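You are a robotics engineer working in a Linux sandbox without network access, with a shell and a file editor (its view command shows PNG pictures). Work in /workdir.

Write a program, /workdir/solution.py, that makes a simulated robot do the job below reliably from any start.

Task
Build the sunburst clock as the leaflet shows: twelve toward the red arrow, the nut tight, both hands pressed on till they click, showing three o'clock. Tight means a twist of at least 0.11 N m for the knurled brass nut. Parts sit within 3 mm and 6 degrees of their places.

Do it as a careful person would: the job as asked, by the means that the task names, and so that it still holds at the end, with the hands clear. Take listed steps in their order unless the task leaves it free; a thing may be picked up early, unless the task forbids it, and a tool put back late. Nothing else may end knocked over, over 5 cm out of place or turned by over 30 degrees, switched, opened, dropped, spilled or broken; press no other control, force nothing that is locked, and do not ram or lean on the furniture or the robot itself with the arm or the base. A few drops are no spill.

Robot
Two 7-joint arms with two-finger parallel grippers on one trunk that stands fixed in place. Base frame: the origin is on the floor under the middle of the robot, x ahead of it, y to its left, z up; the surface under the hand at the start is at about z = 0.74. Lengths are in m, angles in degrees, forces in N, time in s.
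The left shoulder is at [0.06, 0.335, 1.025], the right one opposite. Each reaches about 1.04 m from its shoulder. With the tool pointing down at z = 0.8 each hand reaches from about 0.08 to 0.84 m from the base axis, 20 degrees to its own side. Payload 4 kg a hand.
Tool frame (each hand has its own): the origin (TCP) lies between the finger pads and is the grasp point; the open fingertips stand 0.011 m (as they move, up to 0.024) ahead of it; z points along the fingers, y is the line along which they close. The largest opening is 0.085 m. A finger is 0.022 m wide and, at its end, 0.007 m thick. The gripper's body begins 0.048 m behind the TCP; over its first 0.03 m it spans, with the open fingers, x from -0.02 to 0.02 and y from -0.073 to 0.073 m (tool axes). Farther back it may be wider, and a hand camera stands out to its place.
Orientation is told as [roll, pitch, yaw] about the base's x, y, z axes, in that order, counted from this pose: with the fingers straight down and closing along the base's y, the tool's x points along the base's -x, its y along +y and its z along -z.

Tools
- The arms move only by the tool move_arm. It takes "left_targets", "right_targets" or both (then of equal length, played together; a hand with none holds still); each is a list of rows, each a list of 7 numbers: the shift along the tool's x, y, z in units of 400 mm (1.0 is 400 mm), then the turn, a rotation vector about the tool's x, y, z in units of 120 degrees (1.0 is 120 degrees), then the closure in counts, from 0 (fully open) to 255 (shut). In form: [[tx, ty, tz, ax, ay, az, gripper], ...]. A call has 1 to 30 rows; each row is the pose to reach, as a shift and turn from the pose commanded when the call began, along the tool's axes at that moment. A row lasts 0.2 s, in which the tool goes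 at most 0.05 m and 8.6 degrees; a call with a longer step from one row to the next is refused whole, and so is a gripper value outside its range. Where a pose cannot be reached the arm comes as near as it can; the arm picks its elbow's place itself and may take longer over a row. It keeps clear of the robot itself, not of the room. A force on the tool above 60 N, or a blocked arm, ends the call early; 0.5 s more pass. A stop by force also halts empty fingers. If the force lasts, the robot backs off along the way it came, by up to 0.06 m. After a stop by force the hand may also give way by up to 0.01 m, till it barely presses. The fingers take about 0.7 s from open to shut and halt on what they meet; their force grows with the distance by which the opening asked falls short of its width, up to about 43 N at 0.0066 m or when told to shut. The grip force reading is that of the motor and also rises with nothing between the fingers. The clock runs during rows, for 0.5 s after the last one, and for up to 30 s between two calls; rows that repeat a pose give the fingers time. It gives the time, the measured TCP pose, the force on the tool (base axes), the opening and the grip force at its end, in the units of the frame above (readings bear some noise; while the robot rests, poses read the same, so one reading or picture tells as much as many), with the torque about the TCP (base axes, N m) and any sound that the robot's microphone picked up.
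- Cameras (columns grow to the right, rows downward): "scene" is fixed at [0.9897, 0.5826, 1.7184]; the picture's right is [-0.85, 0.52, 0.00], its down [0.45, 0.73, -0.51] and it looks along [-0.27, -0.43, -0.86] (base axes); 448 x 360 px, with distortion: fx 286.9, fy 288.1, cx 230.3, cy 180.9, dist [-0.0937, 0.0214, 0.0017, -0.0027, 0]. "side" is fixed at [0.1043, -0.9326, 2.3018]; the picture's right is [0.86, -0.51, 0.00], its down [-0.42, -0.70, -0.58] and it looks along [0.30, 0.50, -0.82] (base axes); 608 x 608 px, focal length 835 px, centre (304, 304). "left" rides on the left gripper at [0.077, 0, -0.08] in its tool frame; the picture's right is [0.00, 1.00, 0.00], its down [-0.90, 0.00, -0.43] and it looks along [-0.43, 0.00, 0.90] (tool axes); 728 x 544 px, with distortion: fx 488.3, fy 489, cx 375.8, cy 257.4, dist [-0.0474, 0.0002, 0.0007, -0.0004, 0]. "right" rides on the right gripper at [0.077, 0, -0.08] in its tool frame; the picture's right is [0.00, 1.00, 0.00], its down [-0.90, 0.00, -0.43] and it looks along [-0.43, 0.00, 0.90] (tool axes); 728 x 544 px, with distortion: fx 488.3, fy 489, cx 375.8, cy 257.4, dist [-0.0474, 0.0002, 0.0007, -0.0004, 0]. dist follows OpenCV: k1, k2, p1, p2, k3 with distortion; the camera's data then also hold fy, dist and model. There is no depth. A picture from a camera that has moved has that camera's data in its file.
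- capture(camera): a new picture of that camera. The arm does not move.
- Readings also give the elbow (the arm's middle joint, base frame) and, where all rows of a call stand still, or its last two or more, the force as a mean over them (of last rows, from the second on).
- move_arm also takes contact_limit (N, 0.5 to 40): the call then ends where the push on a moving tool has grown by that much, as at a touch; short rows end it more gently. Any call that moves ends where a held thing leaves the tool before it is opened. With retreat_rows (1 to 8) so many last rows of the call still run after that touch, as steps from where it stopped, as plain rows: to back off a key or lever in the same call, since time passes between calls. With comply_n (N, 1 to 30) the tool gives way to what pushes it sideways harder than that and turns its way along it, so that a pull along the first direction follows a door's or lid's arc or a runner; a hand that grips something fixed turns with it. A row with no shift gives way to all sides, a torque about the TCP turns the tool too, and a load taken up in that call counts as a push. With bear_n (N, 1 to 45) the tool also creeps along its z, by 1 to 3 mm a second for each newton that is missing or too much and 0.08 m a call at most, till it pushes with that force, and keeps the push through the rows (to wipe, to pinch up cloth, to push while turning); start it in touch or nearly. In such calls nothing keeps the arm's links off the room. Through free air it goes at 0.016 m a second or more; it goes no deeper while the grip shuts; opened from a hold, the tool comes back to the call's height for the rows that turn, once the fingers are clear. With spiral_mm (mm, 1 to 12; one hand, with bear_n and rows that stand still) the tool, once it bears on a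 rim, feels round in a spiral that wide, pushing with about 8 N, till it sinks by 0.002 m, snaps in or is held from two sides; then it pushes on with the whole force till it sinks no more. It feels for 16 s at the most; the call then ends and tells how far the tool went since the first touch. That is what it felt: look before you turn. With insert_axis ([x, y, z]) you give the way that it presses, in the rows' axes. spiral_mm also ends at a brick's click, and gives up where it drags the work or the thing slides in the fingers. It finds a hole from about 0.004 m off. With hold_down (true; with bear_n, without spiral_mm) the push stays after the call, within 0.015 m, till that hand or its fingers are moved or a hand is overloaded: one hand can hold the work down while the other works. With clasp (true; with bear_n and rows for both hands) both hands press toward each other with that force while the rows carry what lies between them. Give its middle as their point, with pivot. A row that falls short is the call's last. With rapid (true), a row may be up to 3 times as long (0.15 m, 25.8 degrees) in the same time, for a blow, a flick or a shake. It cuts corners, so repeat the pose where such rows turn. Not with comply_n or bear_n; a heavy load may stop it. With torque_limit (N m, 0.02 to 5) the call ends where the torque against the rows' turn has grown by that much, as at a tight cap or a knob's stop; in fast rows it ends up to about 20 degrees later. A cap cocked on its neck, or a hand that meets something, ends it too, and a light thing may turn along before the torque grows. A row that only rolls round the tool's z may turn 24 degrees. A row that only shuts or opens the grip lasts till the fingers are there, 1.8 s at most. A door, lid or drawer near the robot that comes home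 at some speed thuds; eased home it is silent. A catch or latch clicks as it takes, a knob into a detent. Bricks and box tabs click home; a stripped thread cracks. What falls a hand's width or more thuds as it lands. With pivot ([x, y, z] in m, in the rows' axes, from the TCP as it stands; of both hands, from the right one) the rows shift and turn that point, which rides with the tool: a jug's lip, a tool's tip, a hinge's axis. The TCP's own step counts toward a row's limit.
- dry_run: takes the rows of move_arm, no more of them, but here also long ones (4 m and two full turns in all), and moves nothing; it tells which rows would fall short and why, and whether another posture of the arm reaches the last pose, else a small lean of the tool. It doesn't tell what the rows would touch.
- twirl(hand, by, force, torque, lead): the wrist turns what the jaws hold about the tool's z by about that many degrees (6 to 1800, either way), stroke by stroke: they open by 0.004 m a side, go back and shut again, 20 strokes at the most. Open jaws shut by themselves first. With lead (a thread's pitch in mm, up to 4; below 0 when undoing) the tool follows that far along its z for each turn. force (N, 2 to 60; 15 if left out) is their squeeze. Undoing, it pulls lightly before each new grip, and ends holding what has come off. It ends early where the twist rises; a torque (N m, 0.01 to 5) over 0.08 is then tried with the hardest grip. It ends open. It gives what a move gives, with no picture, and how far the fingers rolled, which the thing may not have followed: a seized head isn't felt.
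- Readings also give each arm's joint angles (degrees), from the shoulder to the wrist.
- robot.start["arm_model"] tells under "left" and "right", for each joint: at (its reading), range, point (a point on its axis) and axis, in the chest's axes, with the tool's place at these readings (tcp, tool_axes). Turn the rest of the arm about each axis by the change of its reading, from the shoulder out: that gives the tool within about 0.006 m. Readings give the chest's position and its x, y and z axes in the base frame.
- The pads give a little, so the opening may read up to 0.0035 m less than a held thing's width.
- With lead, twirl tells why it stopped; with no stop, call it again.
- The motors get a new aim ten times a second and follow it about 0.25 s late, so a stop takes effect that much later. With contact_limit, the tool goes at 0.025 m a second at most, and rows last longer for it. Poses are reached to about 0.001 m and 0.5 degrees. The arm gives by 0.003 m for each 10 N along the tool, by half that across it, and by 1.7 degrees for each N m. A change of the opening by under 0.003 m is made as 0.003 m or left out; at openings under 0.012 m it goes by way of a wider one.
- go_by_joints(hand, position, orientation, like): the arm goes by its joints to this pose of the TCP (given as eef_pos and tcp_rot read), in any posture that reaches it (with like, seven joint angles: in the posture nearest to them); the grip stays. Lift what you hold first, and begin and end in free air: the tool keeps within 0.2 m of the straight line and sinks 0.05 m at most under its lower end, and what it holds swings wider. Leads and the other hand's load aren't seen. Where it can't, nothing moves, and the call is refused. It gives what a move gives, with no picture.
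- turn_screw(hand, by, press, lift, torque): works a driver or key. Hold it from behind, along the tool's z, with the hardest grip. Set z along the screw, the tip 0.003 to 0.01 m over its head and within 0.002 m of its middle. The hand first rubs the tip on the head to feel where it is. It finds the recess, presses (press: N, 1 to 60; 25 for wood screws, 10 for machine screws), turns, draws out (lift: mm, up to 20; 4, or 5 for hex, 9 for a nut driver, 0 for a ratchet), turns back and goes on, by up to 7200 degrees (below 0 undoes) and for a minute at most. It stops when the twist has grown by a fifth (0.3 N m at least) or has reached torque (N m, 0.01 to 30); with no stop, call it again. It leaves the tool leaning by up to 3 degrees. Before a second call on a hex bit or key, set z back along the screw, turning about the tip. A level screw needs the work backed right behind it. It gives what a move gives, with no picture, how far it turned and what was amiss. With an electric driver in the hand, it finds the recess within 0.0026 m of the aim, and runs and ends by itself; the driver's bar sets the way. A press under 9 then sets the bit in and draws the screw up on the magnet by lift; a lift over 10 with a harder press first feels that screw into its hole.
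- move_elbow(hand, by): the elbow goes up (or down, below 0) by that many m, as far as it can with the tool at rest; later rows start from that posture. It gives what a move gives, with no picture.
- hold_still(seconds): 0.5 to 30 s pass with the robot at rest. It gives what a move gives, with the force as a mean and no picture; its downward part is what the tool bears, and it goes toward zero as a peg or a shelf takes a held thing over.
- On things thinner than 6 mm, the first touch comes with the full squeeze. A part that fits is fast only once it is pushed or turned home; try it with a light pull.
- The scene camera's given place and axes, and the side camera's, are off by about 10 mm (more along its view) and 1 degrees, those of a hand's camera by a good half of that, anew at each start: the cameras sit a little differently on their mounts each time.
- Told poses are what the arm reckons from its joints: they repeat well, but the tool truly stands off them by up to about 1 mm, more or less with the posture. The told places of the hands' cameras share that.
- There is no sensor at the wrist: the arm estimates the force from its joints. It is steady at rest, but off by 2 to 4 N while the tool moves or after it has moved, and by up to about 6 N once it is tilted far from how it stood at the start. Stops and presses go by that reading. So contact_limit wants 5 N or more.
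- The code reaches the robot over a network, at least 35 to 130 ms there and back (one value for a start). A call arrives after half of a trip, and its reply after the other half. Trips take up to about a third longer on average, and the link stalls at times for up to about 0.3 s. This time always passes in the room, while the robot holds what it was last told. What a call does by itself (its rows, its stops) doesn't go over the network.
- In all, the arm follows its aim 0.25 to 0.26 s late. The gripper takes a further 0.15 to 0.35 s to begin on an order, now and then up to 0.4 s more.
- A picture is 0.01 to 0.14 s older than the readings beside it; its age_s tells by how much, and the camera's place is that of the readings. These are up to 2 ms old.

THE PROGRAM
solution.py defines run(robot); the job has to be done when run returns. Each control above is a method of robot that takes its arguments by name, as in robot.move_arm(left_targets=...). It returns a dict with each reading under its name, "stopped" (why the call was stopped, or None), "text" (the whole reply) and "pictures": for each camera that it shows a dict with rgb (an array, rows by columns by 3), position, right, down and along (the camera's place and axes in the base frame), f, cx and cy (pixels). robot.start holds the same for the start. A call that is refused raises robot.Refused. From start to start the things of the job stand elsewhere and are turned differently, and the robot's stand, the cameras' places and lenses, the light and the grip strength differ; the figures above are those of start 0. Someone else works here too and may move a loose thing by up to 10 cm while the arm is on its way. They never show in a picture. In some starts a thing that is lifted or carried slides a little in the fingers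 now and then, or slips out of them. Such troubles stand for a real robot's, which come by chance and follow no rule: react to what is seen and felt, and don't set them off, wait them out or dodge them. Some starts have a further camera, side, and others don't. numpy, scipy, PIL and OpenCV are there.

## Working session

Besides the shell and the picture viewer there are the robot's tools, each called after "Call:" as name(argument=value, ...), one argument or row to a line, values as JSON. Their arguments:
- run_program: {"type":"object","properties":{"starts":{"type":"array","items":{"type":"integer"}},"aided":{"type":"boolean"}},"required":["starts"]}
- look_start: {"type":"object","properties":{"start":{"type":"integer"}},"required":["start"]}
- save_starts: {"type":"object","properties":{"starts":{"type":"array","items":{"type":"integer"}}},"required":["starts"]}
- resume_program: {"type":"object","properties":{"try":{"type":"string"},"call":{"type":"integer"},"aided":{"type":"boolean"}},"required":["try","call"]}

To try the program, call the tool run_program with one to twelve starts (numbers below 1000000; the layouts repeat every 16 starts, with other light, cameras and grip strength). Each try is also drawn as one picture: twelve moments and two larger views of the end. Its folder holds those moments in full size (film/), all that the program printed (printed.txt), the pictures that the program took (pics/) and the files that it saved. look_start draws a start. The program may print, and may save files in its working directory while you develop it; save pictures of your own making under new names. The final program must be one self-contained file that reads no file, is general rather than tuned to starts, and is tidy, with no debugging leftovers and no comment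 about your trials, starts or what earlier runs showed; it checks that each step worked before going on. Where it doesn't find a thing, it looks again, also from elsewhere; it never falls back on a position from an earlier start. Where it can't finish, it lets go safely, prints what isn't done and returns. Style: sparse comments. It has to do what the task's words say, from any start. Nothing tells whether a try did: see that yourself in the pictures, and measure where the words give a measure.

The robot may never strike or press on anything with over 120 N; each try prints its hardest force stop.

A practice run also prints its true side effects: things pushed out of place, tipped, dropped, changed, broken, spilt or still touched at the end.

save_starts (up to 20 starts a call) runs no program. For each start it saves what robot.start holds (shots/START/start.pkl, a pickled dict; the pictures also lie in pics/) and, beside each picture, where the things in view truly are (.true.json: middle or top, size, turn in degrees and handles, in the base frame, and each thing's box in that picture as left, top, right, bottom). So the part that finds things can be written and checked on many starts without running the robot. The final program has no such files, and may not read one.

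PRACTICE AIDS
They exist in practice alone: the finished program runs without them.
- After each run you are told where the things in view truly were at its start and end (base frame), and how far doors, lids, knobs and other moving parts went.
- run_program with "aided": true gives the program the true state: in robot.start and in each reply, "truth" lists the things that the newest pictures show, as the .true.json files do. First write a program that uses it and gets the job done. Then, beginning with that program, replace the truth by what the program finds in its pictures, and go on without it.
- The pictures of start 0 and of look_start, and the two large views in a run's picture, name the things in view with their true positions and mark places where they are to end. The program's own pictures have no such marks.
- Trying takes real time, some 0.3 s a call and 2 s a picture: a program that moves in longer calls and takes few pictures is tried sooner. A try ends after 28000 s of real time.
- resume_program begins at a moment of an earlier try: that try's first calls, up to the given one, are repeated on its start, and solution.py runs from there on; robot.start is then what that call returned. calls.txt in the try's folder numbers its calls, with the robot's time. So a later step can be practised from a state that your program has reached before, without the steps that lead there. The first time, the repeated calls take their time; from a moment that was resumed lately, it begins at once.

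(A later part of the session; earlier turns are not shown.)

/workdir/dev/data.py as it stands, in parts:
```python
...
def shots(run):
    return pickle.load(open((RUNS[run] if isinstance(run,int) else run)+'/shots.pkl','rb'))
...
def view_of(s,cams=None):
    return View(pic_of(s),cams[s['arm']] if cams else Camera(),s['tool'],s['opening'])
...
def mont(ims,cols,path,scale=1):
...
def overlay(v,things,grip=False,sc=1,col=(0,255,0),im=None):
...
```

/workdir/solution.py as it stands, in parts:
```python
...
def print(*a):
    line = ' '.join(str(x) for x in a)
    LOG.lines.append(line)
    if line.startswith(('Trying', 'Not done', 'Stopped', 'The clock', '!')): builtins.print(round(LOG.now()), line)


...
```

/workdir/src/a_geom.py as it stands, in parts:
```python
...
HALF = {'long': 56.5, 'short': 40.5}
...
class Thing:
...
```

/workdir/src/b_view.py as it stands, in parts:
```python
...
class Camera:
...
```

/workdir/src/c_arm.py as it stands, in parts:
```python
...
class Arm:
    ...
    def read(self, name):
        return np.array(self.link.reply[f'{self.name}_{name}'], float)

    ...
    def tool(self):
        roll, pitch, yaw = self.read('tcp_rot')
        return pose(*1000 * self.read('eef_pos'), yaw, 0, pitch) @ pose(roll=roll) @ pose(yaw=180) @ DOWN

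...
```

Call:
run_program(
  starts=[100,101,107,111,104,125,112,114,105,110,103,129],
)

```text
start 100: the program ran to its end; ended at 1123 s after 522 calls; force stops 0; side effects: none; picture: runs/025_start100/film.png
truly, at the start (base frame, m): long gold ray middle [0.601, 0.449, 0.758], turned -83.0 degrees; long gold ray middle [0.607, 0.397, 0.758], turned -83.0 degrees; long gold ray middle [0.613, 0.345, 0.758], turned -83.0 degrees; long gold ray middle [0.619, 0.294, 0.758], turned -83.0 degrees; short brown ray middle [0.639, -0.096, 0.758], turned -90.0 degrees; short brown ray middle [0.64, -0.148, 0.758], turned -90.0 degrees; short brown ray middle [0.64, -0.2, 0.758], turned -90.0 degrees; short brown ray middle [0.641, -0.252, 0.758], turned -90.0 degrees; clock dial middle [0.77, 0.407, 0.747], turned -146.0 degrees; plaited bezel middle [0.795, -0.12, 0.746], turned 36.0 degrees; knurled brass nut middle [0.501, 0.431, 0.744], turned 129.0 degrees; short red hand middle [0.576, 0.097, 0.744], turned -15.0 degrees; long black hand middle [0.767, -0.309, 0.744], turned -1.0 degrees; ray rest middle [0.638, -0.174, 0.749], turned -90.0 degrees; ray rest middle [0.607, 0.371, 0.749], turned -83.0 degrees; clock hub middle [0.695, 0.15, 0.778], turned -90.0 degrees
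truly, at the end (base frame, m): long gold ray middle [0.696, 0.248, 0.764], turned -1.0 degrees; long gold ray middle [0.697, 0.05, 0.766], turned -179.0 degrees; long gold ray middle [0.597, 0.149, 0.765], turned 91.0 degrees; long gold ray middle [0.795, 0.149, 0.766], turned -90.0 degrees; short brown ray middle [0.637, 0.091, 0.765], turned 132.0 degrees; short brown ray middle [0.755, 0.09, 0.765], turned -135.0 degrees; short brown ray middle [0.755, 0.208, 0.766], turned -45.0 degrees; short brown ray middle [0.638, 0.208, 0.767], turned 45.0 degrees; clock dial middle [0.697, 0.149, 0.784], turned -89.0 degrees; plaited bezel middle [0.697, 0.149, 0.784], turned 29.0 degrees; knurled brass nut middle [0.696, 0.149, 0.795], turned -138.0 degrees; short red hand middle [0.696, 0.136, 0.805], turned -90.0 degrees; long black hand middle [0.717, 0.149, 0.813], turned -90.0 degrees; ray rest middle [0.606, 0.371, 0.749], turned -83.0 degrees
837 ! go right [696. 150. 856.] 34 18 miss [ 259.5 -182.2   26.3] [-8.5  1.7 27.4] [ -4.  64. -34.  54.  20.  58.  45.]
837 Trying again: a part slipped from the fingers (long black hand)
950 Trying again: a hand did not click (long black hand)
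1007 Trying again: a hand did not click (long black hand)
1062 Trying again: a hand did not click (long black hand)
1117 Stopped: a hand did not click (long black hand)
1123 Not done: long black hand: not home

start 101: the program ran to its end; ended at 1626 s after 717 calls; force stops 0; side effects: none; picture: runs/025_start101/film.png
truly, at the start (base frame, m): long gold ray middle [0.642, 0.389, 0.758], turned -75.0 degrees; long gold ray middle [0.656, 0.339, 0.758], turned -75.0 degrees; long gold ray middle [0.67, 0.289, 0.758], turned -75.0 degrees; long gold ray middle [0.683, 0.239, 0.758], turned -75.0 degrees; short brown ray middle [0.595, -0.183, 0.758], turned -90.0 degrees; short brown ray middle [0.595, -0.235, 0.758], turned -90.0 degrees; short brown ray middle [0.595, -0.287, 0.758], turned -90.0 degrees; short brown ray middle [0.595, -0.339, 0.758], turned -90.0 degrees; clock dial middle [0.878, 0.293, 0.747], turned 153.0 degrees; plaited bezel middle [0.745, -0.257, 0.746], turned 105.0 degrees; knurled brass nut middle [0.61, 0.07, 0.744], turned -97.0 degrees; short red hand middle [0.594, 0.001, 0.744], turned 62.0 degrees; long black hand middle [0.631, -0.064, 0.744], turned -69.0 degrees; ray rest middle [0.592, -0.261, 0.749], turned -90.0 degrees; ray rest middle [0.66, 0.313, 0.749], turned -75.0 degrees; clock hub middle [0.745, 0.05, 0.778], turned -90.0 degrees
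truly, at the end (base frame, m): long gold ray middle [0.745, -0.049, 0.766], turned 177.0 degrees; long gold ray middle [0.845, 0.051, 0.766], turned -87.0 degrees; long gold ray middle [0.745, 0.149, 0.764], turned 1.0 degrees; long gold ray middle [0.647, 0.049, 0.765], turned 91.0 degrees; short brown ray middle [0.804, 0.109, 0.766], turned -43.0 degrees; short brown ray middle [0.687, 0.109, 0.767], turned 42.0 degrees; short brown ray middle [0.686, -0.009, 0.765], turned 134.0 degrees; short brown ray middle [0.805, -0.009, 0.765], turned -134.0 degrees; clock dial middle [0.746, 0.05, 0.784], turned -91.0 degrees; plaited bezel middle [0.745, 0.051, 0.784], turned -140.0 degrees; knurled brass nut middle [0.746, 0.049, 0.795], turned 176.0 degrees; short red hand middle [0.746, 0.036, 0.805], turned -90.0 degrees; long black hand middle [0.767, 0.049, 0.813], turned -91.0 degrees; ray rest middle [0.592, -0.262, 0.749], turned -90.0 degrees; ray rest middle [0.66, 0.312, 0.749], turned -75.0 degrees
240 Trying again: a ray missed its hole
340 Trying again: a ray missed its hole
1394 Trying again: a hand did not click (long black hand)
1448 Trying again: a hand did not click (long black hand)
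1506 Trying again: a hand did not click (long black hand)
1561 Trying again: a hand did not click (long black hand)
1619 Stopped: a hand did not click (long black hand)
1626 Not done: long black hand: not home

start 107: the program did not end by itself; ended at 82 s after 46 calls; force stops 0; side effects: none; picture: runs/025_start107/film.png
truly, at the start (base frame, m): long gold ray middle [0.623, 0.567, 0.758], turned -74.0 degrees; long gold ray middle [0.638, 0.517, 0.758], turned -74.0 degrees; long gold ray middle [0.653, 0.467, 0.758], turned -74.0 degrees; long gold ray middle [0.667, 0.417, 0.758], turned -74.0 degrees; short brown ray middle [0.614, -0.081, 0.758], turned -98.0 degrees; short brown ray middle [0.607, -0.133, 0.758], turned -98.0 degrees; short brown ray middle [0.6, -0.184, 0.758], turned -98.0 degrees; short brown ray middle [0.593, -0.236, 0.758], turned -98.0 degrees; clock dial middle [0.874, 0.335, 0.747], turned -147.0 degrees; plaited bezel middle [0.874, -0.142, 0.746], turned 70.0 degrees; knurled brass nut middle [0.583, 0.265, 0.744], turned -58.0 degrees; short red hand middle [0.686, 0.011, 0.744], turned -106.0 degrees; long black hand middle [0.758, -0.32, 0.744], turned -126.0 degrees; ray rest middle [0.601, -0.158, 0.749], turned -98.0 degrees; ray rest middle [0.643, 0.491, 0.749], turned -74.0 degrees; clock hub middle [0.745, 0.15, 0.778], turned -90.0 degrees
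truly, at the end (base frame, m): long gold ray middle [0.623, 0.567, 0.758], turned -74.0 degrees; long gold ray middle [0.638, 0.517, 0.758], turned -74.0 degrees; long gold ray middle [0.653, 0.467, 0.758], turned -74.0 degrees; long gold ray middle [0.667, 0.417, 0.758], turned -74.0 degrees; short brown ray middle [0.614, -0.081, 0.758], turned -98.0 degrees; short brown ray middle [0.607, -0.133, 0.758], turned -98.0 degrees; short brown ray middle [0.6, -0.184, 0.758], turned -98.0 degrees; short brown ray middle [0.593, -0.236, 0.758], turned -98.0 degrees; clock dial middle [0.874, 0.335, 0.747], turned -147.0 degrees; plaited bezel middle [0.874, -0.142, 0.746], turned 70.0 degrees; knurled brass nut middle [0.583, 0.265, 0.744], turned -58.0 degrees; short red hand middle [0.686, 0.011, 0.744], turned -106.0 degrees; long black hand middle [0.758, -0.32, 0.744], turned -126.0 degrees; clock hub middle [0.745, 0.15, 0.778], turned -90.0 degrees; leaflet middle [1.102, 0.171, 0.873], turned -88.0 degrees; ray rest middle [0.601, -0.158, 0.749], turned -98.0 degrees

start 111: the program ran to its end; ended at 1134 s after 518 calls; force stops 0; side effects: none; picture: runs/025_start111/film.png
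truly, at the start (base frame, m): long gold ray middle [0.556, 0.405, 0.758], turned -80.0 degrees; long gold ray middle [0.565, 0.353, 0.758], turned -80.0 degrees; long gold ray middle [0.574, 0.302, 0.758], turned -80.0 degrees; long gold ray middle [0.583, 0.251, 0.758], turned -80.0 degrees; short brown ray middle [0.534, -0.173, 0.758], turned -91.0 degrees; short brown ray middle [0.533, -0.225, 0.758], turned -91.0 degrees; short brown ray middle [0.533, -0.277, 0.758], turned -91.0 degrees; short brown ray middle [0.532, -0.329, 0.758], turned -91.0 degrees; clock dial middle [0.762, 0.244, 0.747], turned 10.0 degrees; plaited bezel middle [0.783, -0.178, 0.746], turned 60.0 degrees; knurled brass nut middle [0.591, -0.024, 0.744], turned 91.0 degrees; short red hand middle [0.567, -0.099, 0.744], turned 122.0 degrees; long black hand middle [0.636, -0.35, 0.744], turned -10.0 degrees; ray rest middle [0.53, -0.251, 0.749], turned -91.0 degrees; ray rest middle [0.567, 0.327, 0.749], turned -80.0 degrees; clock hub middle [0.695, 0.0, 0.778], turned -90.0 degrees
truly, at the end (base frame, m): long gold ray middle [0.696, -0.099, 0.766], turned -178.0 degrees; long gold ray middle [0.695, 0.098, 0.764], turned -1.0 degrees; long gold ray middle [0.595, 0.0, 0.765], turned 88.0 degrees; long gold ray middle [0.794, -0.001, 0.766], turned -90.0 degrees; short brown ray middle [0.635, -0.059, 0.765], turned 134.0 degrees; short brown ray middle [0.753, 0.058, 0.766], turned -42.0 degrees; short brown ray middle [0.753, -0.06, 0.765], turned -138.0 degrees; short brown ray middle [0.636, 0.058, 0.767], turned 45.0 degrees; clock dial middle [0.696, 0.0, 0.784], turned -90.0 degrees; plaited bezel middle [0.694, 0.0, 0.784], turned 70.0 degrees; knurled brass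 nut middle [0.695, -0.001, 0.795], turned 33.0 degrees; short red hand middle [0.695, -0.014, 0.805], turned -91.0 degrees; long black hand middle [0.716, 0.0, 0.813], turned -88.0 degrees; ray rest middle [0.566, 0.326, 0.749], turned -80.0 degrees; ray rest middle [0.529, -0.251, 0.749], turned -91.0 degrees
277 Trying again: a ray missed its hole
472 Trying again: a ray missed its hole
1134 The clock is built.

start 104: the program ran to its end; ended at 1088 s after 479 calls; force stops 0; side effects: none; picture: runs/025_start104/film.png
truly, at the start (base frame, m): long gold ray middle [0.606, 0.38, 0.758], turned -92.0 degrees; long gold ray middle [0.605, 0.328, 0.758], turned -92.0 degrees; long gold ray middle [0.603, 0.276, 0.758], turned -92.0 degrees; long gold ray middle [0.602, 0.224, 0.758], turned -92.0 degrees; short brown ray middle [0.544, -0.204, 0.758], turned -60.0 degrees; short brown ray middle [0.57, -0.249, 0.758], turned -60.0 degrees; short brown ray middle [0.595, -0.294, 0.758], turned -60.0 degrees; short brown ray middle [0.621, -0.34, 0.758], turned -60.0 degrees; clock dial middle [0.82, 0.216, 0.747], turned 146.0 degrees; plaited bezel middle [0.781, -0.202, 0.746], turned -41.0 degrees; knurled brass nut middle [0.785, 0.46, 0.744], turned 77.0 degrees; short red hand middle [0.612, -0.071, 0.744], turned 104.0 degrees; long black hand middle [0.714, -0.348, 0.744], turned 39.0 degrees; ray rest middle [0.58, -0.273, 0.749], turned -60.0 degrees; ray rest middle [0.601, 0.302, 0.749], turned -92.0 degrees; clock hub middle [0.695, 0.05, 0.778], turned -90.0 degrees
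truly, at the end (base frame, m): long gold ray middle [0.695, 0.15, 0.764], turned 1.0 degrees; long gold ray middle [0.695, -0.049, 0.766], turned 178.0 degrees; long gold ray middle [0.597, 0.05, 0.765], turned 89.0 degrees; long gold ray middle [0.795, 0.051, 0.766], turned -87.0 degrees; short brown ray middle [0.636, -0.008, 0.765], turned 132.0 degrees; short brown ray middle [0.754, 0.11, 0.766], turned -44.0 degrees; short brown ray middle [0.755, -0.009, 0.765], turned -138.0 degrees; short brown ray middle [0.637, 0.109, 0.767], turned 45.0 degrees; clock dial middle [0.696, 0.051, 0.784], turned -89.0 degrees; plaited bezel middle [0.695, 0.051, 0.784], turned -34.0 degrees; knurled brass nut middle [0.696, 0.05, 0.795], turned 10.0 degrees; short red hand middle [0.696, 0.037, 0.805], turned -89.0 degrees; long black hand middle [0.717, 0.051, 0.813], turned -88.0 degrees; ray rest middle [0.6, 0.301, 0.749], turned -92.0 degrees; ray rest middle [0.579, -0.273, 0.749], turned -60.0 degrees
1088 The clock is built.

start 125: the program did not end by itself; ended at 93 s after 45 calls; force stops 0; side effects: none; picture: runs/025_start125/film.png
truly, at the start (base frame, m): long gold ray middle [0.621, 0.37, 0.758], turned -87.0 degrees; long gold ray middle [0.624, 0.318, 0.758], turned -87.0 degrees; long gold ray middle [0.627, 0.266, 0.758], turned -87.0 degrees; long gold ray middle [0.63, 0.214, 0.758], turned -87.0 degrees; short brown ray middle [0.579, -0.062, 0.758], turned -80.0 degrees; short brown ray middle [0.588, -0.113, 0.758], turned -80.0 degrees; short brown ray middle [0.597, -0.165, 0.758], turned -80.0 degrees; short brown ray middle [0.606, -0.216, 0.758], turned -80.0 degrees; clock dial middle [0.789, 0.215,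 0.747], turned 122.0 degrees; plaited bezel middle [0.788, -0.199, 0.746], turned -150.0 degrees; knurled brass nut middle [0.575, 0.469, 0.744], turned 101.0 degrees; short red hand middle [0.673, -0.463, 0.744], turned 35.0 degrees; long black hand middle [0.8, -0.358, 0.744], turned -26.0 degrees; clock hub middle [0.695, 0.05, 0.778], turned -90.0 degrees; ray rest middle [0.623, 0.292, 0.749], turned -87.0 degrees; ray rest middle [0.59, -0.14, 0.749], turned -80.0 degrees
truly, at the end (base frame, m): long gold ray middle [0.621, 0.37, 0.758], turned -87.0 degrees; long gold ray middle [0.624, 0.318, 0.758], turned -87.0 degrees; long gold ray middle [0.627, 0.266, 0.758], turned -87.0 degrees; long gold ray middle [0.63, 0.214, 0.758], turned -87.0 degrees; short brown ray middle [0.579, -0.062, 0.758], turned -80.0 degrees; short brown ray middle [0.588, -0.113, 0.758], turned -80.0 degrees; short brown ray middle [0.597, -0.165, 0.758], turned -80.0 degrees; short brown ray middle [0.606, -0.216, 0.758], turned -80.0 degrees; clock dial middle [0.789, 0.215, 0.747], turned 122.0 degrees; plaited bezel middle [0.788, -0.199, 0.746], turned -150.0 degrees; knurled brass nut middle [0.575, 0.469, 0.744], turned 101.0 degrees; short red hand middle [0.673, -0.463, 0.744], turned 35.0 degrees; clock hub middle [0.695, 0.05, 0.778], turned -90.0 degrees; ray rest middle [0.59, -0.14, 0.749], turned -80.0 degrees; ray rest middle [0.623, 0.292, 0.749], turned -87.0 degrees; leaflet middle [1.004, 0.14, 0.873], turned -89.0 degrees

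start 112: the program ran to its end; ended at 999 s after 455 calls; force stops 0; side effects: none; picture: runs/025_start112/film.png
truly, at the start (base frame, m): long gold ray middle [0.709, 0.273, 0.758], turned -84.0 degrees; long gold ray middle [0.715, 0.222, 0.758], turned -84.0 degrees; long gold ray middle [0.72, 0.17, 0.758], turned -84.0 degrees; long gold ray middle [0.725, 0.118, 0.758], turned -84.0 degrees; short brown ray middle [0.598, -0.279, 0.758], turned -74.0 degrees; short brown ray middle [0.612, -0.329, 0.758], turned -74.0 degrees; short brown ray middle [0.626, -0.379, 0.758], turned -74.0 degrees; short brown ray middle [0.64, -0.429, 0.758], turned -74.0 degrees; clock dial middle [0.871, 0.425, 0.747], turned -131.0 degrees; plaited bezel middle [0.796, -0.217, 0.746], turned -55.0 degrees; knurled brass nut middle [0.507, 0.168, 0.744], turned 114.0 degrees; short red hand middle [0.518, -0.319, 0.744], turned -92.0 degrees; long black hand middle [0.575, -0.032, 0.744], turned 21.0 degrees; ray rest middle [0.715, 0.196, 0.749], turned -84.0 degrees; ray rest middle [0.617, -0.355, 0.749], turned -74.0 degrees; clock hub middle [0.695, 0.0, 0.778], turned -90.0 degrees
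truly, at the end (base frame, m): long gold ray middle [0.695, 0.099, 0.764], turned 0.0 degrees; long gold ray middle [0.695, -0.098, 0.766], turned 178.0 degrees; long gold ray middle [0.596, 0.0, 0.765], turned 90.0 degrees; long gold ray middle [0.794, 0.0, 0.766], turned -90.0 degrees; short brown ray middle [0.754, 0.059, 0.766], turned -45.0 degrees; short brown ray middle [0.636, -0.059, 0.765], turned 136.0 degrees; short brown ray middle [0.636, 0.059, 0.767], turned 46.0 degrees; short brown ray middle [0.755, -0.058, 0.765], turned -135.0 degrees; clock dial middle [0.696, 0.001, 0.784], turned -90.0 degrees; plaited bezel middle [0.696, 0.0, 0.784], turned -32.0 degrees; knurled brass nut middle [0.696, 0.001, 0.795], turned 39.0 degrees; short red hand middle [0.696, -0.013, 0.805], turned -89.0 degrees; long black hand middle [0.717, 0.001, 0.813], turned -89.0 degrees; ray rest middle [0.617, -0.355, 0.749], turned -74.0 degrees
999 The clock is built.

start 114: the program ran to its end; ended at 1314 s after 588 calls; force stops 0; side effects: none; picture: runs/025_start114/film.png
truly, at the start (base frame, m): long gold ray middle [0.565, 0.403, 0.758], turned -57.0 degrees; long gold ray middle [0.594, 0.36, 0.758], turned -57.0 degrees; long gold ray middle [0.622, 0.316, 0.758], turned -57.0 degrees; long gold ray middle [0.65, 0.273, 0.758], turned -57.0 degrees; short brown ray middle [0.566, -0.215, 0.758], turned -95.0 degrees; short brown ray middle [0.561, -0.267, 0.758], turned -95.0 degrees; short brown ray middle [0.556, -0.318, 0.758], turned -95.0 degrees; short brown ray middle [0.552, -0.37, 0.758], turned -95.0 degrees; clock dial middle [0.822, 0.373, 0.747], turned -78.0 degrees; plaited bezel middle [0.716, -0.146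, 0.746], turned 20.0 degrees; knurled brass nut middle [0.64, 0.491, 0.744], turned -169.0 degrees; short red hand middle [0.878, -0.013, 0.744], turned -45.0 degrees; long black hand middle [0.76, -0.282, 0.744], turned 106.0 degrees; ray rest middle [0.606, 0.337, 0.749], turned -57.0 degrees; ray rest middle [0.556, -0.292, 0.749], turned -95.0 degrees; clock hub middle [0.695, 0.05, 0.778], turned -90.0 degrees
truly, at the end (base frame, m): long gold ray middle [0.697, -0.05, 0.766], turned -179.0 degrees; long gold ray middle [0.694, 0.148, 0.764], turned 3.0 degrees; long gold ray middle [0.597, 0.05, 0.765], turned 88.0 degrees; long gold ray middle [0.795, 0.05, 0.766], turned -87.0 degrees; short brown ray middle [0.754, 0.108, 0.766], turned -44.0 degrees; short brown ray middle [0.755, -0.009, 0.765], turned -134.0 degrees; short brown ray middle [0.638, 0.108, 0.767], turned 44.0 degrees; short brown ray middle [0.637, -0.009, 0.765], turned 137.0 degrees; clock dial middle [0.696, 0.05, 0.784], turned -91.0 degrees; plaited bezel middle [0.696, 0.051, 0.784], turned 63.0 degrees; knurled brass nut middle [0.696, 0.049, 0.795], turned 163.0 degrees; short red hand middle [0.695, 0.036, 0.805], turned -91.0 degrees; long black hand middle [0.717, 0.049, 0.813], turned -91.0 degrees; ray rest middle [0.605, 0.337, 0.749], turned -57.0 degrees; ray rest middle [0.556, -0.292, 0.749], turned -95.0 degrees
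944 Trying again: a part did not stay in its place (long black hand)
1010 Trying again: a part is out of reach (long black hand)
1131 Trying again: a part is not where it was (long black hand)
1252 Trying again: a hand did not click (long black hand)
1307 Stopped: a hand did not click (long black hand)
1314 Not done: long black hand: not home

start 105: the program ran to its end; ended at 1185 s after 539 calls; force stops 0; side effects: none; picture: runs/025_start105/film.png
truly, at the start (base frame, m): long gold ray middle [0.627, 0.392, 0.758], turned -103.0 degrees; long gold ray middle [0.615, 0.342, 0.758], turned -103.0 degrees; long gold ray middle [0.603, 0.291, 0.758], turned -103.0 degrees; long gold ray middle [0.591, 0.241, 0.758], turned -103.0 degrees; short brown ray middle [0.533, -0.101, 0.758], turned -90.0 degrees; short brown ray middle [0.533, -0.153, 0.758], turned -90.0 degrees; short brown ray middle [0.532, -0.205, 0.758], turned -90.0 degrees; short brown ray middle [0.532, -0.257, 0.758], turned -90.0 degrees; clock dial middle [0.793, 0.206, 0.747], turned -171.0 degrees; plaited bezel middle [0.773, -0.174, 0.746], turned -61.0 degrees; knurled brass nut middle [0.829, 0.298, 0.744], turned 89.0 degrees; short red hand middle [0.524, -0.031, 0.744], turned 102.0 degrees; long black hand middle [0.629, -0.432, 0.744], turned -118.0 degrees; ray rest middle [0.53, -0.179, 0.749], turned -90.0 degrees; clock hub middle [0.695, 0.05, 0.778], turned -90.0 degrees; ray rest middle [0.607, 0.317, 0.749], turned -103.0 degrees
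truly, at the end (base frame, m): long gold ray middle [0.694, 0.149, 0.764], turned 3.0 degrees; long gold ray middle [0.696, -0.05, 0.766], turned 180.0 degrees; long gold ray middle [0.597, 0.05, 0.765], turned 88.0 degrees; long gold ray middle [0.794, 0.05, 0.766], turned -88.0 degrees; short brown ray middle [0.755, -0.01, 0.765], turned -135.0 degrees; short brown ray middle [0.637, 0.108, 0.767], turned 46.0 degrees; short brown ray middle [0.754, 0.108, 0.766], turned -42.0 degrees; short brown ray middle [0.637, -0.009, 0.765], turned 132.0 degrees; clock dial middle [0.696, 0.05, 0.784], turned -89.0 degrees; plaited bezel middle [0.696, 0.05, 0.784], turned -98.0 degrees; knurled brass nut middle [0.696, 0.049, 0.795], turned -32.0 degrees; short red hand middle [0.696, 0.036, 0.805], turned -91.0 degrees; long black hand middle [0.717, 0.049, 0.813], turned -90.0 degrees; ray rest middle [0.606, 0.318, 0.749], turned -103.0 degrees
958 Trying again: a hand did not click (long black hand)
1013 Trying again: a hand did not click (long black hand)
1068 Trying again: a hand did not click (long black hand)
1124 Trying again: a hand did not click (long black hand)
1179 Stopped: a hand did not click (long black hand)
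1185 Not done: long black hand: not home

start 110: the program did not end by itself; ended at 93 s after 46 calls; force stops 0; side effects: none; picture: runs/025_start110/film.png
truly, at the start (base frame, m): long gold ray middle [0.565, 0.33, 0.758], turned -88.0 degrees; long gold ray middle [0.567, 0.278, 0.758], turned -88.0 degrees; long gold ray middle [0.568, 0.226, 0.758], turned -88.0 degrees; long gold ray middle [0.57, 0.174, 0.758], turned -88.0 degrees; short brown ray middle [0.586, -0.261, 0.758], turned -94.0 degrees; short brown ray middle [0.582, -0.313, 0.758], turned -94.0 degrees; short brown ray middle [0.579, -0.365, 0.758], turned -94.0 degrees; short brown ray middle [0.576, -0.417, 0.758], turned -94.0 degrees; clock dial middle [0.787, 0.145, 0.747], turned -120.0 degrees; plaited bezel middle [0.771, -0.273, 0.746], turned 16.0 degrees; knurled brass nut middle [0.642, 0.107, 0.744], turned 166.0 degrees; short red hand middle [0.753, -0.512, 0.744], turned -177.0 degrees; long black hand middle [0.505, -0.337, 0.744], turned -176.0 degrees; ray rest middle [0.578, -0.339, 0.749], turned -94.0 degrees; ray rest middle [0.565, 0.252, 0.749], turned -88.0 degrees; clock hub middle [0.695, -0.05, 0.778], turned -90.0 degrees
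truly, at the end (base frame, m): long gold ray middle [0.565, 0.33, 0.758], turned -88.0 degrees; long gold ray middle [0.567, 0.278, 0.758], turned -88.0 degrees; long gold ray middle [0.568, 0.226, 0.758], turned -88.0 degrees; long gold ray middle [0.57, 0.174, 0.758], turned -88.0 degrees; short brown ray middle [0.586, -0.261, 0.758], turned -94.0 degrees; short brown ray middle [0.582, -0.313, 0.758], turned -94.0 degrees; short brown ray middle [0.579, -0.365, 0.758], turned -94.0 degrees; short brown ray middle [0.576, -0.417, 0.758], turned -94.0 degrees; clock dial middle [0.787, 0.145, 0.747], turned -120.0 degrees; plaited bezel middle [0.771, -0.273, 0.746], turned 16.0 degrees; knurled brass nut middle [0.642, 0.107, 0.744], turned 166.0 degrees; short red hand middle [0.753, -0.512, 0.744], turned -177.0 degrees; long black hand middle [0.505, -0.337, 0.744], turned -176.0 degrees; clock hub middle [0.695, -0.05, 0.778], turned -90.0 degrees; ray rest middle [0.578, -0.339, 0.749], turned -94.0 degrees; ray rest middle [0.565, 0.252, 0.749], turned -88.0 degrees

start 103: the program ran to its end; ended at 1034 s after 466 calls; force stops 0; side effects: none; picture: runs/025_start103/film.png
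truly, at the start (base frame, m): long gold ray middle [0.607, 0.392, 0.758], turned -99.0 degrees; long gold ray middle [0.598, 0.341, 0.758], turned -99.0 degrees; long gold ray middle [0.59, 0.289, 0.758], turned -99.0 degrees; long gold ray middle [0.582, 0.238, 0.758], turned -99.0 degrees; short brown ray middle [0.594, -0.172, 0.758], turned -92.0 degrees; short brown ray middle [0.592, -0.224, 0.758], turned -92.0 degrees; short brown ray middle [0.59, -0.276, 0.758], turned -92.0 degrees; short brown ray middle [0.588, -0.328, 0.758], turned -92.0 degrees; clock dial middle [0.815, 0.267, 0.747], turned 46.0 degrees; plaited bezel middle [0.76, -0.41, 0.746], turned -132.0 degrees; knurled brass nut middle [0.748, 0.478, 0.744], turned 168.0 degrees; short red hand middle [0.662, -0.173, 0.744], turned -99.0 degrees; long black hand middle [0.781, -0.094, 0.744], turned 63.0 degrees; ray rest middle [0.592, 0.315, 0.749], turned -99.0 degrees; ray rest middle [0.589, -0.25, 0.749], turned -92.0 degrees; clock hub middle [0.695, 0.05, 0.778], turned -90.0 degrees
truly, at the end (base frame, m): long gold ray middle [0.698, 0.148, 0.764], turned -4.0 degrees; long gold ray middle [0.596, 0.049, 0.765], turned 92.0 degrees; long gold ray middle [0.696, -0.049, 0.766], turned -179.0 degrees; long gold ray middle [0.795, 0.047, 0.766], turned -92.0 degrees; short brown ray middle [0.756, 0.108, 0.766], turned -46.0 degrees; short brown ray middle [0.637, -0.009, 0.765], turned 135.0 degrees; short brown ray middle [0.753, -0.01, 0.765], turned -138.0 degrees; short brown ray middle [0.638, 0.109, 0.767], turned 43.0 degrees; clock dial middle [0.696, 0.05, 0.784], turned -91.0 degrees; plaited bezel middle [0.697, 0.049, 0.784], turned -72.0 degrees; knurled brass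 nut middle [0.696, 0.05, 0.795], turned -16.0 degrees; short red hand middle [0.695, 0.036, 0.805], turned -91.0 degrees; long black hand middle [0.717, 0.049, 0.813], turned -90.0 degrees; ray rest middle [0.59, 0.315, 0.749], turned -99.0 degrees; ray rest middle [0.588, -0.251, 0.749], turned -92.0 degrees
550 ! go right [ 703. -384.  852.] -114 0 miss [-0.1  0.1 -4.7] [ 0.  -0.  -0.1] [  -1.   56.   10.   54.   -8.   70. -105.]
550 Trying again: a part slipped from the fingers (bezel)
1034 The clock is built.

start 129: the program ran to its end; ended at 781 s after 376 calls; force stops 0; side effects: none; picture: runs/025_start129/film.png
truly, at the start (base frame, m): long gold ray middle [0.621, 0.472, 0.758], turned -104.0 degrees; long gold ray middle [0.608, 0.421, 0.758], turned -104.0 degrees; long gold ray middle [0.596, 0.371, 0.758], turned -104.0 degrees; long gold ray middle [0.584, 0.32, 0.758], turned -104.0 degrees; short brown ray middle [0.578, -0.143, 0.758], turned -96.0 degrees; short brown ray middle [0.573, -0.194, 0.758], turned -96.0 degrees; short brown ray middle [0.568, -0.246, 0.758], turned -96.0 degrees; short brown ray middle [0.563, -0.298, 0.758], turned -96.0 degrees; clock dial middle [0.763, 0.253, 0.747], turned 110.0 degrees; plaited bezel middle [0.785, -0.202, 0.746], turned 49.0 degrees; knurled brass nut middle [0.581, 0.164, 0.744], turned 158.0 degrees; short red hand middle [0.663, -0.404, 0.744], turned -152.0 degrees; long black hand middle [0.531, -0.415, 0.744], turned -106.0 degrees; ray rest middle [0.568, -0.22, 0.749], turned -96.0 degrees; clock hub middle [0.695, 0.05, 0.778], turned -90.0 degrees; ray rest middle [0.6, 0.396, 0.749], turned -104.0 degrees
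truly, at the end (base frame, m): long gold ray middle [0.795, 0.052, 0.766], turned -89.0 degrees; long gold ray middle [0.608, 0.421, 0.757], turned -104.0 degrees; long gold ray middle [0.698, -0.048, 0.766], turned -179.0 degrees; long gold ray middle [0.596, 0.048, 0.765], turned 94.0 degrees; short brown ray middle [0.578, -0.143, 0.758], turned -96.0 degrees; short brown ray middle [0.573, -0.194, 0.758], turned -96.0 degrees; short brown ray middle [0.568, -0.246, 0.758], turned -96.0 degrees; short brown ray middle [0.563, -0.298, 0.758], turned -96.0 degrees; clock dial middle [0.763, 0.253, 0.747], turned 110.0 degrees; plaited bezel middle [0.785, -0.202, 0.746], turned 49.0 degrees; knurled brass nut middle [0.581, 0.164, 0.744], turned 158.0 degrees; short red hand middle [0.663, -0.404, 0.744], turned -152.0 degrees; long black hand middle [0.531, -0.415, 0.744], turned -106.0 degrees; ray rest middle [0.6, 0.396, 0.749], turned -104.0 degrees; ray rest middle [0.568, -0.22, 0.749], turned -96.0 degrees
776 Stopped: a step made no headway
781 Not done: long gold rays: not in place; short brown rays: not in place; dial: not in place; bezel: not in place; nut: not in place; short red hand: not in place; long black hand: not in place
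```

```bash
cd /workdir; for s in 107 125 110; do ls runs/025_start$s; cat runs/025_start$s/printed.txt; tail -3 runs/025_start$s/calls.txt; done; grep -v shot runs/025_start129/log.txt | cut -c1-200 | sed -n '1,4p;20,48p'; grep -v shot runs/025_start105/log.txt | grep -A32 "take red" | head -50 | cut -c1-220
```

```text
calls.txt
film
film.png
pics
printed.txt
solution.py
44 79.3 s capture
45 82.4 s move_arm
46 82.4 s capture
calls.txt
film
film.png
pics
printed.txt
solution.py
43 90.2 s capture
44 93.3 s move_arm
45 93.4 s capture
calls.txt
film
film.png
pics
printed.txt
solution.py
44 90.7 s move_arm
45 92.3 s move_arm
46 92.6 s capture
     stock long rest[599 398 740] short rest[ 566 -221  740] dial[764 254 740] bezel[ 785 -202  740] long[620 473 757] long[607 423 757] long[582 322 757] long[595 372 757] short[ 572 -196  757] short
     cams [-1.5 -3.9 -2.6 -0.1  0.1  0.1] [-5.5  4.8  6.1 -0.4 -0.3  0. ] hub [694.9  49.9 777.7]
  94 insert 0
     hub [694.8  50.1] -0.5
 268 take long r c0 [693 -59 768] 0/0
     hub [695.7  50.4] 0.5 0:-0.0 180:-1.2 -90:3.5
 301 push_home -90
 301 take long r c0 [697 -52 768] 0/0
     hub [695.6  50.6] 0.5 0:-0.2 180:-1.3 -90:3.5
 331 push_home -90
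 331 take long r c0 [697 -52 768] 0/0
     hub [695.8  50.4] 0.6 0:-0.2 180:-1.4 -90:3.5
 361 push_home -90
 361 take long r c0 [697 -52 768] 0/0
     hub [695.5  50.3] 0.9 0:0.0 180:-1.2 -90:3.7
 391 push_home -90
 391 take long r c0 [697 -52 768] 0/0
     hub [695.5  50.3] 0.8 0:0.1 180:-1.2 -90:3.8
 421 push_home -90
 421 take long r c0 [697 -53 768] 0/0
     hub [695.7  50.4] 0.9 0:0.2 180:-1.2 -90:3.9
 452 push_home -90
 452 take long r c0 [697 -52 768] 0/0
     hub [695.5  50.3] 0.7 0:0.2 180:-1.2 -90:3.2
 482 push_home -90
 482 take long r c0 [697 -52 768] 0/0
     hub [695.6  50.5] 0.7 0:0.3 180:-1.2 -90:4.7
 511 push_home -90
 511 take long r c0 [697 -53 768] 0/0
     hub [695.7  50.6] 0.5 0:0.2 180:-1.3 -90:4.0
 542 push_home -90
 542 take long r c0 [697 -52 768] 0/0
     hub [695.7  50.5] 0.5 0:0.2 180:-1.2 -90:4.2
 812 take red l c3 [527 -43 740] 0/0
     again True [-0.  -1.3  0. ] 0.4
     held [0.6 0.2 0.1] 0.4
     hub [693.5  51.2] 0.1 0:0.5 180:-1.7 -90:1.1 90:-2.6 -45:-0.6 45:-1.5 -135:-1.3 135:-1.9 dial:0.3 bezel:0.4 nut:0.0 red:-1.3
 852 press red
      865 None ['heard: snap']
     hub [694.1  50.7] 0.2 0:0.3 180:-1.9 -90:0.9 90:-2.6 -45:-0.7 45:-1.6 -135:-1.4 135:-1.9 dial:0.2 bezel:0.6 nut:0.0 red:-1.2
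     hub [694.3  51.1] 0.0 0:-0.1 180:-1.9 -90:0.9 90:-2.8 -45:-1.0 45:-1.9 -135:-1.5 135:-2.1 dial:0.2 bezel:0.6 nut:0.0 red:-1.0
 885 take black r c5 [ 610 -421  740] 9/9
     again True [ 0.2 -1.   0. ] 0.0
     held [ 0.8 -0.1  0.1] 0.1
      911 stopped in row 3 (right hand): the force on the tool changed by as much as was asked; the commanded pose now l []
      914 stopped in row 3 (right hand): it sank and bears again, or is held from two sides; the commanded pose is now t ['the right tool went since the first touch: [0.0002, -0.0005, -0.0059]', 'heard: snap']
     hub [694.2  51.6] 0.1 0:0.1 180:-1.8 -90:0.9 90:-2.6 -45:-0.8 45:-1.7 -135:-1.4 135:-1.9 dial:0.2 bezel:0.6 nut:0.0 red:-1.0 black:0.7
 923 press black
     hub [694.3  51. ] 0.3 0:0.2 180:-2.0 -90:0.8 90:-2.6 -45:-0.7 45:-1.6 -135:-1.3 135:-1.9 dial:0.2 bezel:0.6 nut:0.0 red:-1.1 black:0.1
      952 stopped in row 2 (left hand): the held thing left the tool; the commanded pose is now the measured one []
     hub [694.8  50.8] 0.2 0:0.2 180:-1.9 -90:1.0 90:-2.5 -45:-0.7 45:-1.5 -135:-1.3 135:-1.8 dial:0.2 bezel:0.6 nut:0.0 red:-1.0 black:0.5
Trying again: a hand did not click (long black hand)
     hub [694.9  50.7] 0.2 0:0.3 180:-1.9 -90:1.0 90:-2.5 -45:-0.6 45:-1.5 -135:-1.4 135:-1.8 dial:0.2 bezel:0.6 nut:0.0 red:-1.1 black:0.5
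     stock long rest[606 318 740] short rest[ 529 -177  740] lacking []
 980 press black
     hub [694.8  50.5] 0.2 0:0.3 180:-1.8 -90:1.0 90:-2.5 -45:-0.6 45:-1.5 -135:-1.3 135:-1.8 dial:0.2 bezel:0.6 nut:0.0 red:-1.1 black:0.1
Trying again: a hand did not click (long black hand)
     hub [694.9  50.2] 0.2 0:0.2 180:-1.8 -90:0.8 90:-2.5 -45:-0.7 45:-1.6 -135:-1.3 135:-1.9 dial:0.2 bezel:0.6 nut:0.0 red:-1.0 black:0.0
     stock long rest[606 318 740] short rest[ 529 -177  740] lacking []
1036 press black
      1058 stopped in row 2 (left hand): the held thing left the tool; the commanded pose is now the measured one []
     hub [695.   50.1] 0.2 0:0.3 180:-1.9 -90:1.0 90:-2.4 -45:-0.6 45:-1.5 -135:-1.3 135:-1.8 dial:0.2 bezel:0.6 nut:0.0 red:-1.1 black:0.1
Trying again: a hand did not click (long black hand)
     hub [694.9  50.1] 0.2 0:0.3 180:-2.0 -90:0.9 90:-2.5 -45:-0.6 45:-1.5 -135:-1.4 135:-1.8 dial:0.2 bezel:0.6 nut:0.0 red:-1.1 black:0.1
     stock long rest[606 318 740] short rest[ 529 -177  740] lacking []
1092 press black
```

```bash
cd /workdir; dmesg 2>/dev/null | tail -3; cat /sys/fs/cgroup/memory.events /sys/fs/cgroup/memory.max /sys/fs/cgroup/memory.peak 2>/dev/null | tr '\n' ' '; echo; for s in 101 111; do grep -v shot runs/025_start$s/log.txt | grep -B5 "Trying again: a ray" | cut -c1-170; done; grep -v shot runs/025_start114/log.txt | grep -A28 "take black" | head -36 | sed 's/ 0:.*dial/ dial/' | cut -c1-200; grep -h -E "snap|turn (red|black|dial)" runs/025_start1*/log.txt | cut -c1-60,130-260 | head -50
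```

```text
 192 insert 0
     hub [744.8  49.7] -0.1
 208 take long l c24 [683 239 758] 25/29
     again True [0.6 0.1 0. ] 0.0
     held [-0.8  0.1 -0.4] 1.8
Trying again: a ray missed its hole
--
     stock long rest[659 313 740] short rest[ 592 -260  740] dial[879 293 740] bezel[ 745 -257  740] long[669 289 758] long[642 389 758] long[655 339 758] long[727 518 74
 291 insert 0
 291 take long l c27 [669 289 758] 25/29
     again True [ 0.2 -0.5  0. ] 0.1
     held [-1.6 -0.2 -0.1] 1.5
Trying again: a ray missed its hole
     hub [695.5  -1. ] -1.0 0:-0.7 180:-0.9
 242 insert -90
 242 take long l c21 [564 353 758] 5/16
     again True [ 0.8 -1.5  0. ] -0.2
     held [-0.1 -0.8  0.1] 0.6
Trying again: a ray missed its hole
--
     hub [695.2  -1.1] -2.1 0:-0.7 180:-0.8 -90:0.5 90:-2.7
 433 insert 45
 433 take short l c23 [ 532 -173  758] 0/20
     again True [ 0.1 -0.5  0. ] 0.0
     held [ 0.1 -0.3  0.5] 0.3
Trying again: a ray missed its hole
 907 take black r c7 [ 780 -276  740] 9/9
     again True [ 0.5 -0.7  0. ] -0.2
     held [0.5 0.  0.2] 0.3
      933 stopped in row 3 (right hand): the force on the tool changed by as much as was asked; the commanded pose now l []
      936 stopped in row 3 (right hand): it sank and bears again, or is held from two sides; the commanded pose is now t ['the right tool went since the first touch: [-0.0004, -0.0008, -0.006]', 'hear
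     hub [695.7  52.2] 0.1 dial:-1.5 bezel:0.5 nut:0.0 red:-1.7
Trying again: a part did not stay in its place (long black hand)
     hub [695.7  52.2] 0.1 dial:-1.5 bezel:0.5 nut:0.0 red:-1.6
     stock long rest[606 336 740] short rest[ 557 -290  740] lacking ['black']
     stock long rest[605 336 740] short rest[ 556 -291  740] black[654  -5 740] lacking []
1010 put_aside
Trying again: a part is out of reach (long black hand)
     hub [695.6  52.5] 0.2 dial:-1.6 bezel:0.5 nut:0.0 red:-1.7
     stock long rest[606 336 740] short rest[ 557 -291  740] lacking ['black']
     stock long rest[605 336 740] short rest[ 557 -290  740] black[ 478 -157  740] lacking []
     hub [695.5  51.9] 0.4 dial:-1.5 bezel:0.6 nut:0.0 red:-1.6 black:-46.1
1117 take black l c3 [ 478 -157  740] 0/0
     again False [0. 0. 0.] 0.0
     again False [0. 0. 0.] 0.0
Trying again: a part is not where it was (long black hand)
     hub [695.5  52. ] 0.4 dial:-1.6 bezel:0.5 nut:0.0 red:-1.6 black:-45.8
     stock long rest[606 336 740] short rest[ 557 -291  740] lacking []
1156 turn black
1156 take black l c9 [696  52 810] 0/0
      1181 None ['heard: pop']
      1182 None ['heard: snap']
     hub [696.1  52. ] 0.5 dial:-1.6 bezel:0.4 nut:0.0 red:-1.7 black:4.6
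1188 turn black
1188 take black l c9 [696  52 810] 0/0
     hub [695.5  51.2] -0.9 dial:-3.9 bezel:0.4 nut:0.0 red:-1.7 black:4.9
1208 turn black
1208 take black l c9 [695  51 810] 0/0
      1221 None ['heard: pop']
      1222 None ['heard: snap']
     hub [695.2  51.6] -0.5 dial:-3.9 bezel:0.2 nut:0.0 red:-1.7 black:-1.5
1228 press black
      797 None ['heard: snap']
      908 stopped in row 3 (right hand): it sank and bears aght tool went since the first touch: [-0.0006, -0.0006, -0.0053]', 'heard: snap']
 836 turn dial
      1263 None ['heard: snap']
      1315 stopped in row 3 (right hand): it sank and bears ight tool went since the first touch: [-0.0005, -0.0016, -0.0064]', 'heard: snap']
1323 turn black
1350 turn black
      1364 None ['heard: snap']
 866 turn red
      910 None ['heard: snap']
      962 stopped in row 3 (right hand): it sank and bears aght tool went since the first touch: [-0.0042, 0.002, -0.007]', 'heard: snap']
 972 turn black
      1018 None ['heard: snap']
      973 None ['heard: snap']
      1073 None ['heard: snap']
      865 None ['heard: snap']
      914 stopped in row 3 (right hand): it sank and bears aght tool went since the first touch: [0.0002, -0.0005, -0.0059]', 'heard: snap']
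1022 turn red
      1056 None ['heard: snap']
      1121 None ['heard: snap']
      895 None ['heard: snap']
      952 None ['heard: snap']
      885 None ['heard: snap']
      936 stopped in row 3 (right hand): it sank and bears aght tool went since the first touch: [-0.0004, -0.0008, -0.006]', 'heard: snap']
1156 turn black
      1182 None ['heard: snap']
1188 turn black
1208 turn black
      1222 None ['heard: snap']
```

```bash
cd /workdir; awk '$2>231 && $2<242' runs/025_start101/calls.txt; echo; awk '$2>268 && $2<279' runs/025_start111/calls.txt; echo;  awk '$2>464 && $2<474' runs/025_start111/calls.txt; grep -v shot runs/025_start101/log.txt | grep -A2 "Trying again: a ray" | cut -c1-80;  grep -v shot runs/025_start111/log.txt | grep -A2 "Trying again: a ray" | cut -c1-80
cat > tmp/peek.py <<'EOF'
import numpy as np
def run(robot):
    for a in ('left','right'):
        print(a, robot.start[a+'_eef_pos'], robot.start[a+'_contact_force'])
    a = 'left' if robot.start['left_opening'] < 0.02 else 'right'
    r = robot.capture(camera=a)
    for t in r['truth']:
        if 'hub' in t['name'] or 'ray' in t['name'] and t['centre'][2] > 0.76: print(t['name'], t['centre'], t['yaw'], t['tilt'])
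EOF
cp tmp/peek.py solution.py
```

```text
108 234.1 s move_arm
109 235.9 s move_arm
110 238.3 s move_arm
111 240.0 s move_arm

121 269.1 s move_arm
122 269.4 s capture
123 271.9 s move_arm
124 273.8 s move_arm
125 275.6 s move_arm
126 277.3 s move_arm

217 466.3 s move_arm
218 468.1 s move_arm
219 470.3 s move_arm
220 471.9 s move_arm
221 473.7 s move_arm
Trying again: a ray missed its hole
 240 put_away
     hub [743.8  49.5] -0.1
--
Trying again: a ray missed its hole
 340 put_away
     hub [744.1  49.9] -0.1
Trying again: a ray missed its hole
 277 put_away
     hub [695.6  -0.8] -1.4 0:-0.6 180:-0.8
--
Trying again: a ray missed its hole
 472 put_away
      483 stopped in row 16 (left hand): the force on the tool changed by as muc
```

Call:
resume_program(
  try="025_start101",
  call=110,
  aided=true,
)

```text
start 101: the program ran to its end; ended at 238 s after 1 calls; force stops 0; side effects: ck long is still touched; picture: runs/026_start101/film.png
truly, at the start (base frame, m): long gold ray middle [0.642, 0.389, 0.758], turned -75.0 degrees; long gold ray middle [0.656, 0.339, 0.758], turned -75.0 degrees; long gold ray middle [0.67, 0.289, 0.758], turned -75.0 degrees; long gold ray middle [0.683, 0.239, 0.758], turned -75.0 degrees; short brown ray middle [0.595, -0.183, 0.758], turned -90.0 degrees; short brown ray middle [0.595, -0.235, 0.758], turned -90.0 degrees; short brown ray middle [0.595, -0.287, 0.758], turned -90.0 degrees; short brown ray middle [0.595, -0.339, 0.758], turned -90.0 degrees; clock dial middle [0.878, 0.293, 0.747], turned 153.0 degrees; plaited bezel middle [0.745, -0.257, 0.746], turned 105.0 degrees; knurled brass nut middle [0.61, 0.07, 0.744], turned -97.0 degrees; short red hand middle [0.594, 0.001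, 0.744], turned 62.0 degrees; long black hand middle [0.631, -0.064, 0.744], turned -69.0 degrees; ray rest middle [0.592, -0.261, 0.749], turned -90.0 degrees; ray rest middle [0.66, 0.313, 0.749], turned -75.0 degrees; clock hub middle [0.745, 0.05, 0.778], turned -90.0 degrees
truly, at the end (base frame, m): long gold ray middle [0.642, 0.389, 0.758], turned -75.0 degrees; long gold ray middle [0.656, 0.339, 0.758], turned -75.0 degrees; long gold ray middle [0.67, 0.289, 0.758], turned -75.0 degrees; long gold ray middle [0.87, 0.05, 0.769], turned -91.0 degrees; short brown ray middle [0.595, -0.183, 0.758], turned -90.0 degrees; short brown ray middle [0.595, -0.235, 0.758], turned -90.0 degrees; short brown ray middle [0.595, -0.287, 0.758], turned -90.0 degrees; short brown ray middle [0.595, -0.339, 0.758], turned -90.0 degrees; clock dial middle [0.878, 0.293, 0.747], turned 153.0 degrees; plaited bezel middle [0.745, -0.257, 0.746], turned 105.0 degrees; knurled brass nut middle [0.586, 0.191, 0.744], turned -98.0 degrees; short red hand middle [0.594, 0.001, 0.744], turned 62.0 degrees; long black hand middle [0.724, -0.403, 0.744], turned -69.0 degrees; clock hub middle [0.744, 0.05, 0.779], turned -90.0 degrees; leaflet middle [1.008, -0.036, 0.873], turned -97.0 degrees; ray rest middle [0.66, 0.313, 0.749], turned -75.0 degrees
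left [0.8664, 0.0547, 0.7873] [7.4, -1.9, 0.9]
right [0.3999, -0.5196, 1.0204] [-1.6, -1.3, -0.5]
long gold ray [0.87, 0.05, 0.769] -91.0 80
clock hub [0.744, 0.05, 0.779] -90.0 1
```

Call:
resume_program(
  try="025_start111",
  call=125,
  aided=true,
)

```text
start 111: the program ran to its end; ended at 276 s after 1 calls; force stops 0; side effects: ck long is still touched; picture: runs/027_start111/film.png
truly, at the start (base frame, m): long gold ray middle [0.556, 0.405, 0.758], turned -80.0 degrees; long gold ray middle [0.565, 0.353, 0.758], turned -80.0 degrees; long gold ray middle [0.574, 0.302, 0.758], turned -80.0 degrees; long gold ray middle [0.583, 0.251, 0.758], turned -80.0 degrees; short brown ray middle [0.534, -0.173, 0.758], turned -91.0 degrees; short brown ray middle [0.533, -0.225, 0.758], turned -91.0 degrees; short brown ray middle [0.533, -0.277, 0.758], turned -91.0 degrees; short brown ray middle [0.532, -0.329, 0.758], turned -91.0 degrees; clock dial middle [0.762, 0.244, 0.747], turned 10.0 degrees; plaited bezel middle [0.783, -0.178, 0.746], turned 60.0 degrees; knurled brass nut middle [0.591, -0.024, 0.744], turned 91.0 degrees; short red hand middle [0.567, -0.099, 0.744], turned 122.0 degrees; long black hand middle [0.636, -0.35, 0.744], turned -10.0 degrees; ray rest middle [0.53, -0.251, 0.749], turned -91.0 degrees; ray rest middle [0.567, 0.327, 0.749], turned -80.0 degrees; clock hub middle [0.695, 0.0, 0.778], turned -90.0 degrees
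truly, at the end (base frame, m): long gold ray middle [0.556, 0.403, 0.757], turned -81.0 degrees; long gold ray middle [0.693, -0.122, 0.768], turned 179.0 degrees; long gold ray middle [0.597, 0.003, 0.765], turned 88.0 degrees; long gold ray middle [0.794, -0.002, 0.766], turned -91.0 degrees; short brown ray middle [0.534, -0.173, 0.758], turned -91.0 degrees; short brown ray middle [0.533, -0.225, 0.758], turned -91.0 degrees; short brown ray middle [0.533, -0.277, 0.758], turned -91.0 degrees; short brown ray middle [0.532, -0.329, 0.758], turned -91.0 degrees; clock dial middle [0.762, 0.244, 0.747], turned 10.0 degrees; plaited bezel middle [0.783, -0.178, 0.746], turned 60.0 degrees; knurled brass nut middle [0.541, 0.16, 0.744], turned 91.0 degrees; short red hand middle [0.567, -0.099, 0.744], turned 122.0 degrees; long black hand middle [0.636, -0.35, 0.744], turned -10.0 degrees; clock hub middle [0.695, 0.0, 0.778], turned -91.0 degrees; ray rest middle [0.53, -0.251, 0.749], turned -91.0 degrees; leaflet middle [1.034, -0.09, 0.873], turned -84.0 degrees
left [0.6881, -0.124, 0.7852] [2.2, -4.7, -0.8]
right [0.4008, -0.5191, 1.0196] [-0.8, 0.2, -0.9]
long gold ray [0.693, -0.122, 0.768] 179.0 91
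long gold ray [0.597, 0.003, 0.765] 88.0 93
long gold ray [0.794, -0.002, 0.766] -91.0 93
clock hub [0.695, 0.0, 0.778] -91.0 0
```

```bash
cd /workdir; ls runs/026_start101/pics runs/027_start111/pics; cat >> dev/data.py <<'EOF'
def load(run,start):
    S=pickle.load(open(f'/workdir/runs/{run}_start{start}/shots.pkl','rb')); cams={a:Camera() for a in('left','right')}
    for s in S:
        cams[s['arm']].error=s['error']; cams[s['arm']].tint=s['tint']
    return S,cams
EOF
python3 - <<'EOF'
exec(open('/workdir/dev/data.py').read())
ims=[cv2.imread(sorted(glob.glob(f'/workdir/runs/{r}/pics/*left*.png'))[-1]) for r in ('026_start101','027_start111')]
S,cams=load('025',104)
for s in [s for s in S if s['tag']=='carry' and s['held'][0] in HALF][1:8]:
    v=view_of(s,cams); ims.append(overlay(v,[Thing('hub',s['world']['hub']),Thing(s['held'][0],v.tool@s['held'][1])]))
mont(ims,3,'v/a.png',0.55)
EOF
```

```text
runs/026_start101/pics:
140_left.json
140_left.png

runs/027_start111/pics:
156_left.json
156_left.png
```

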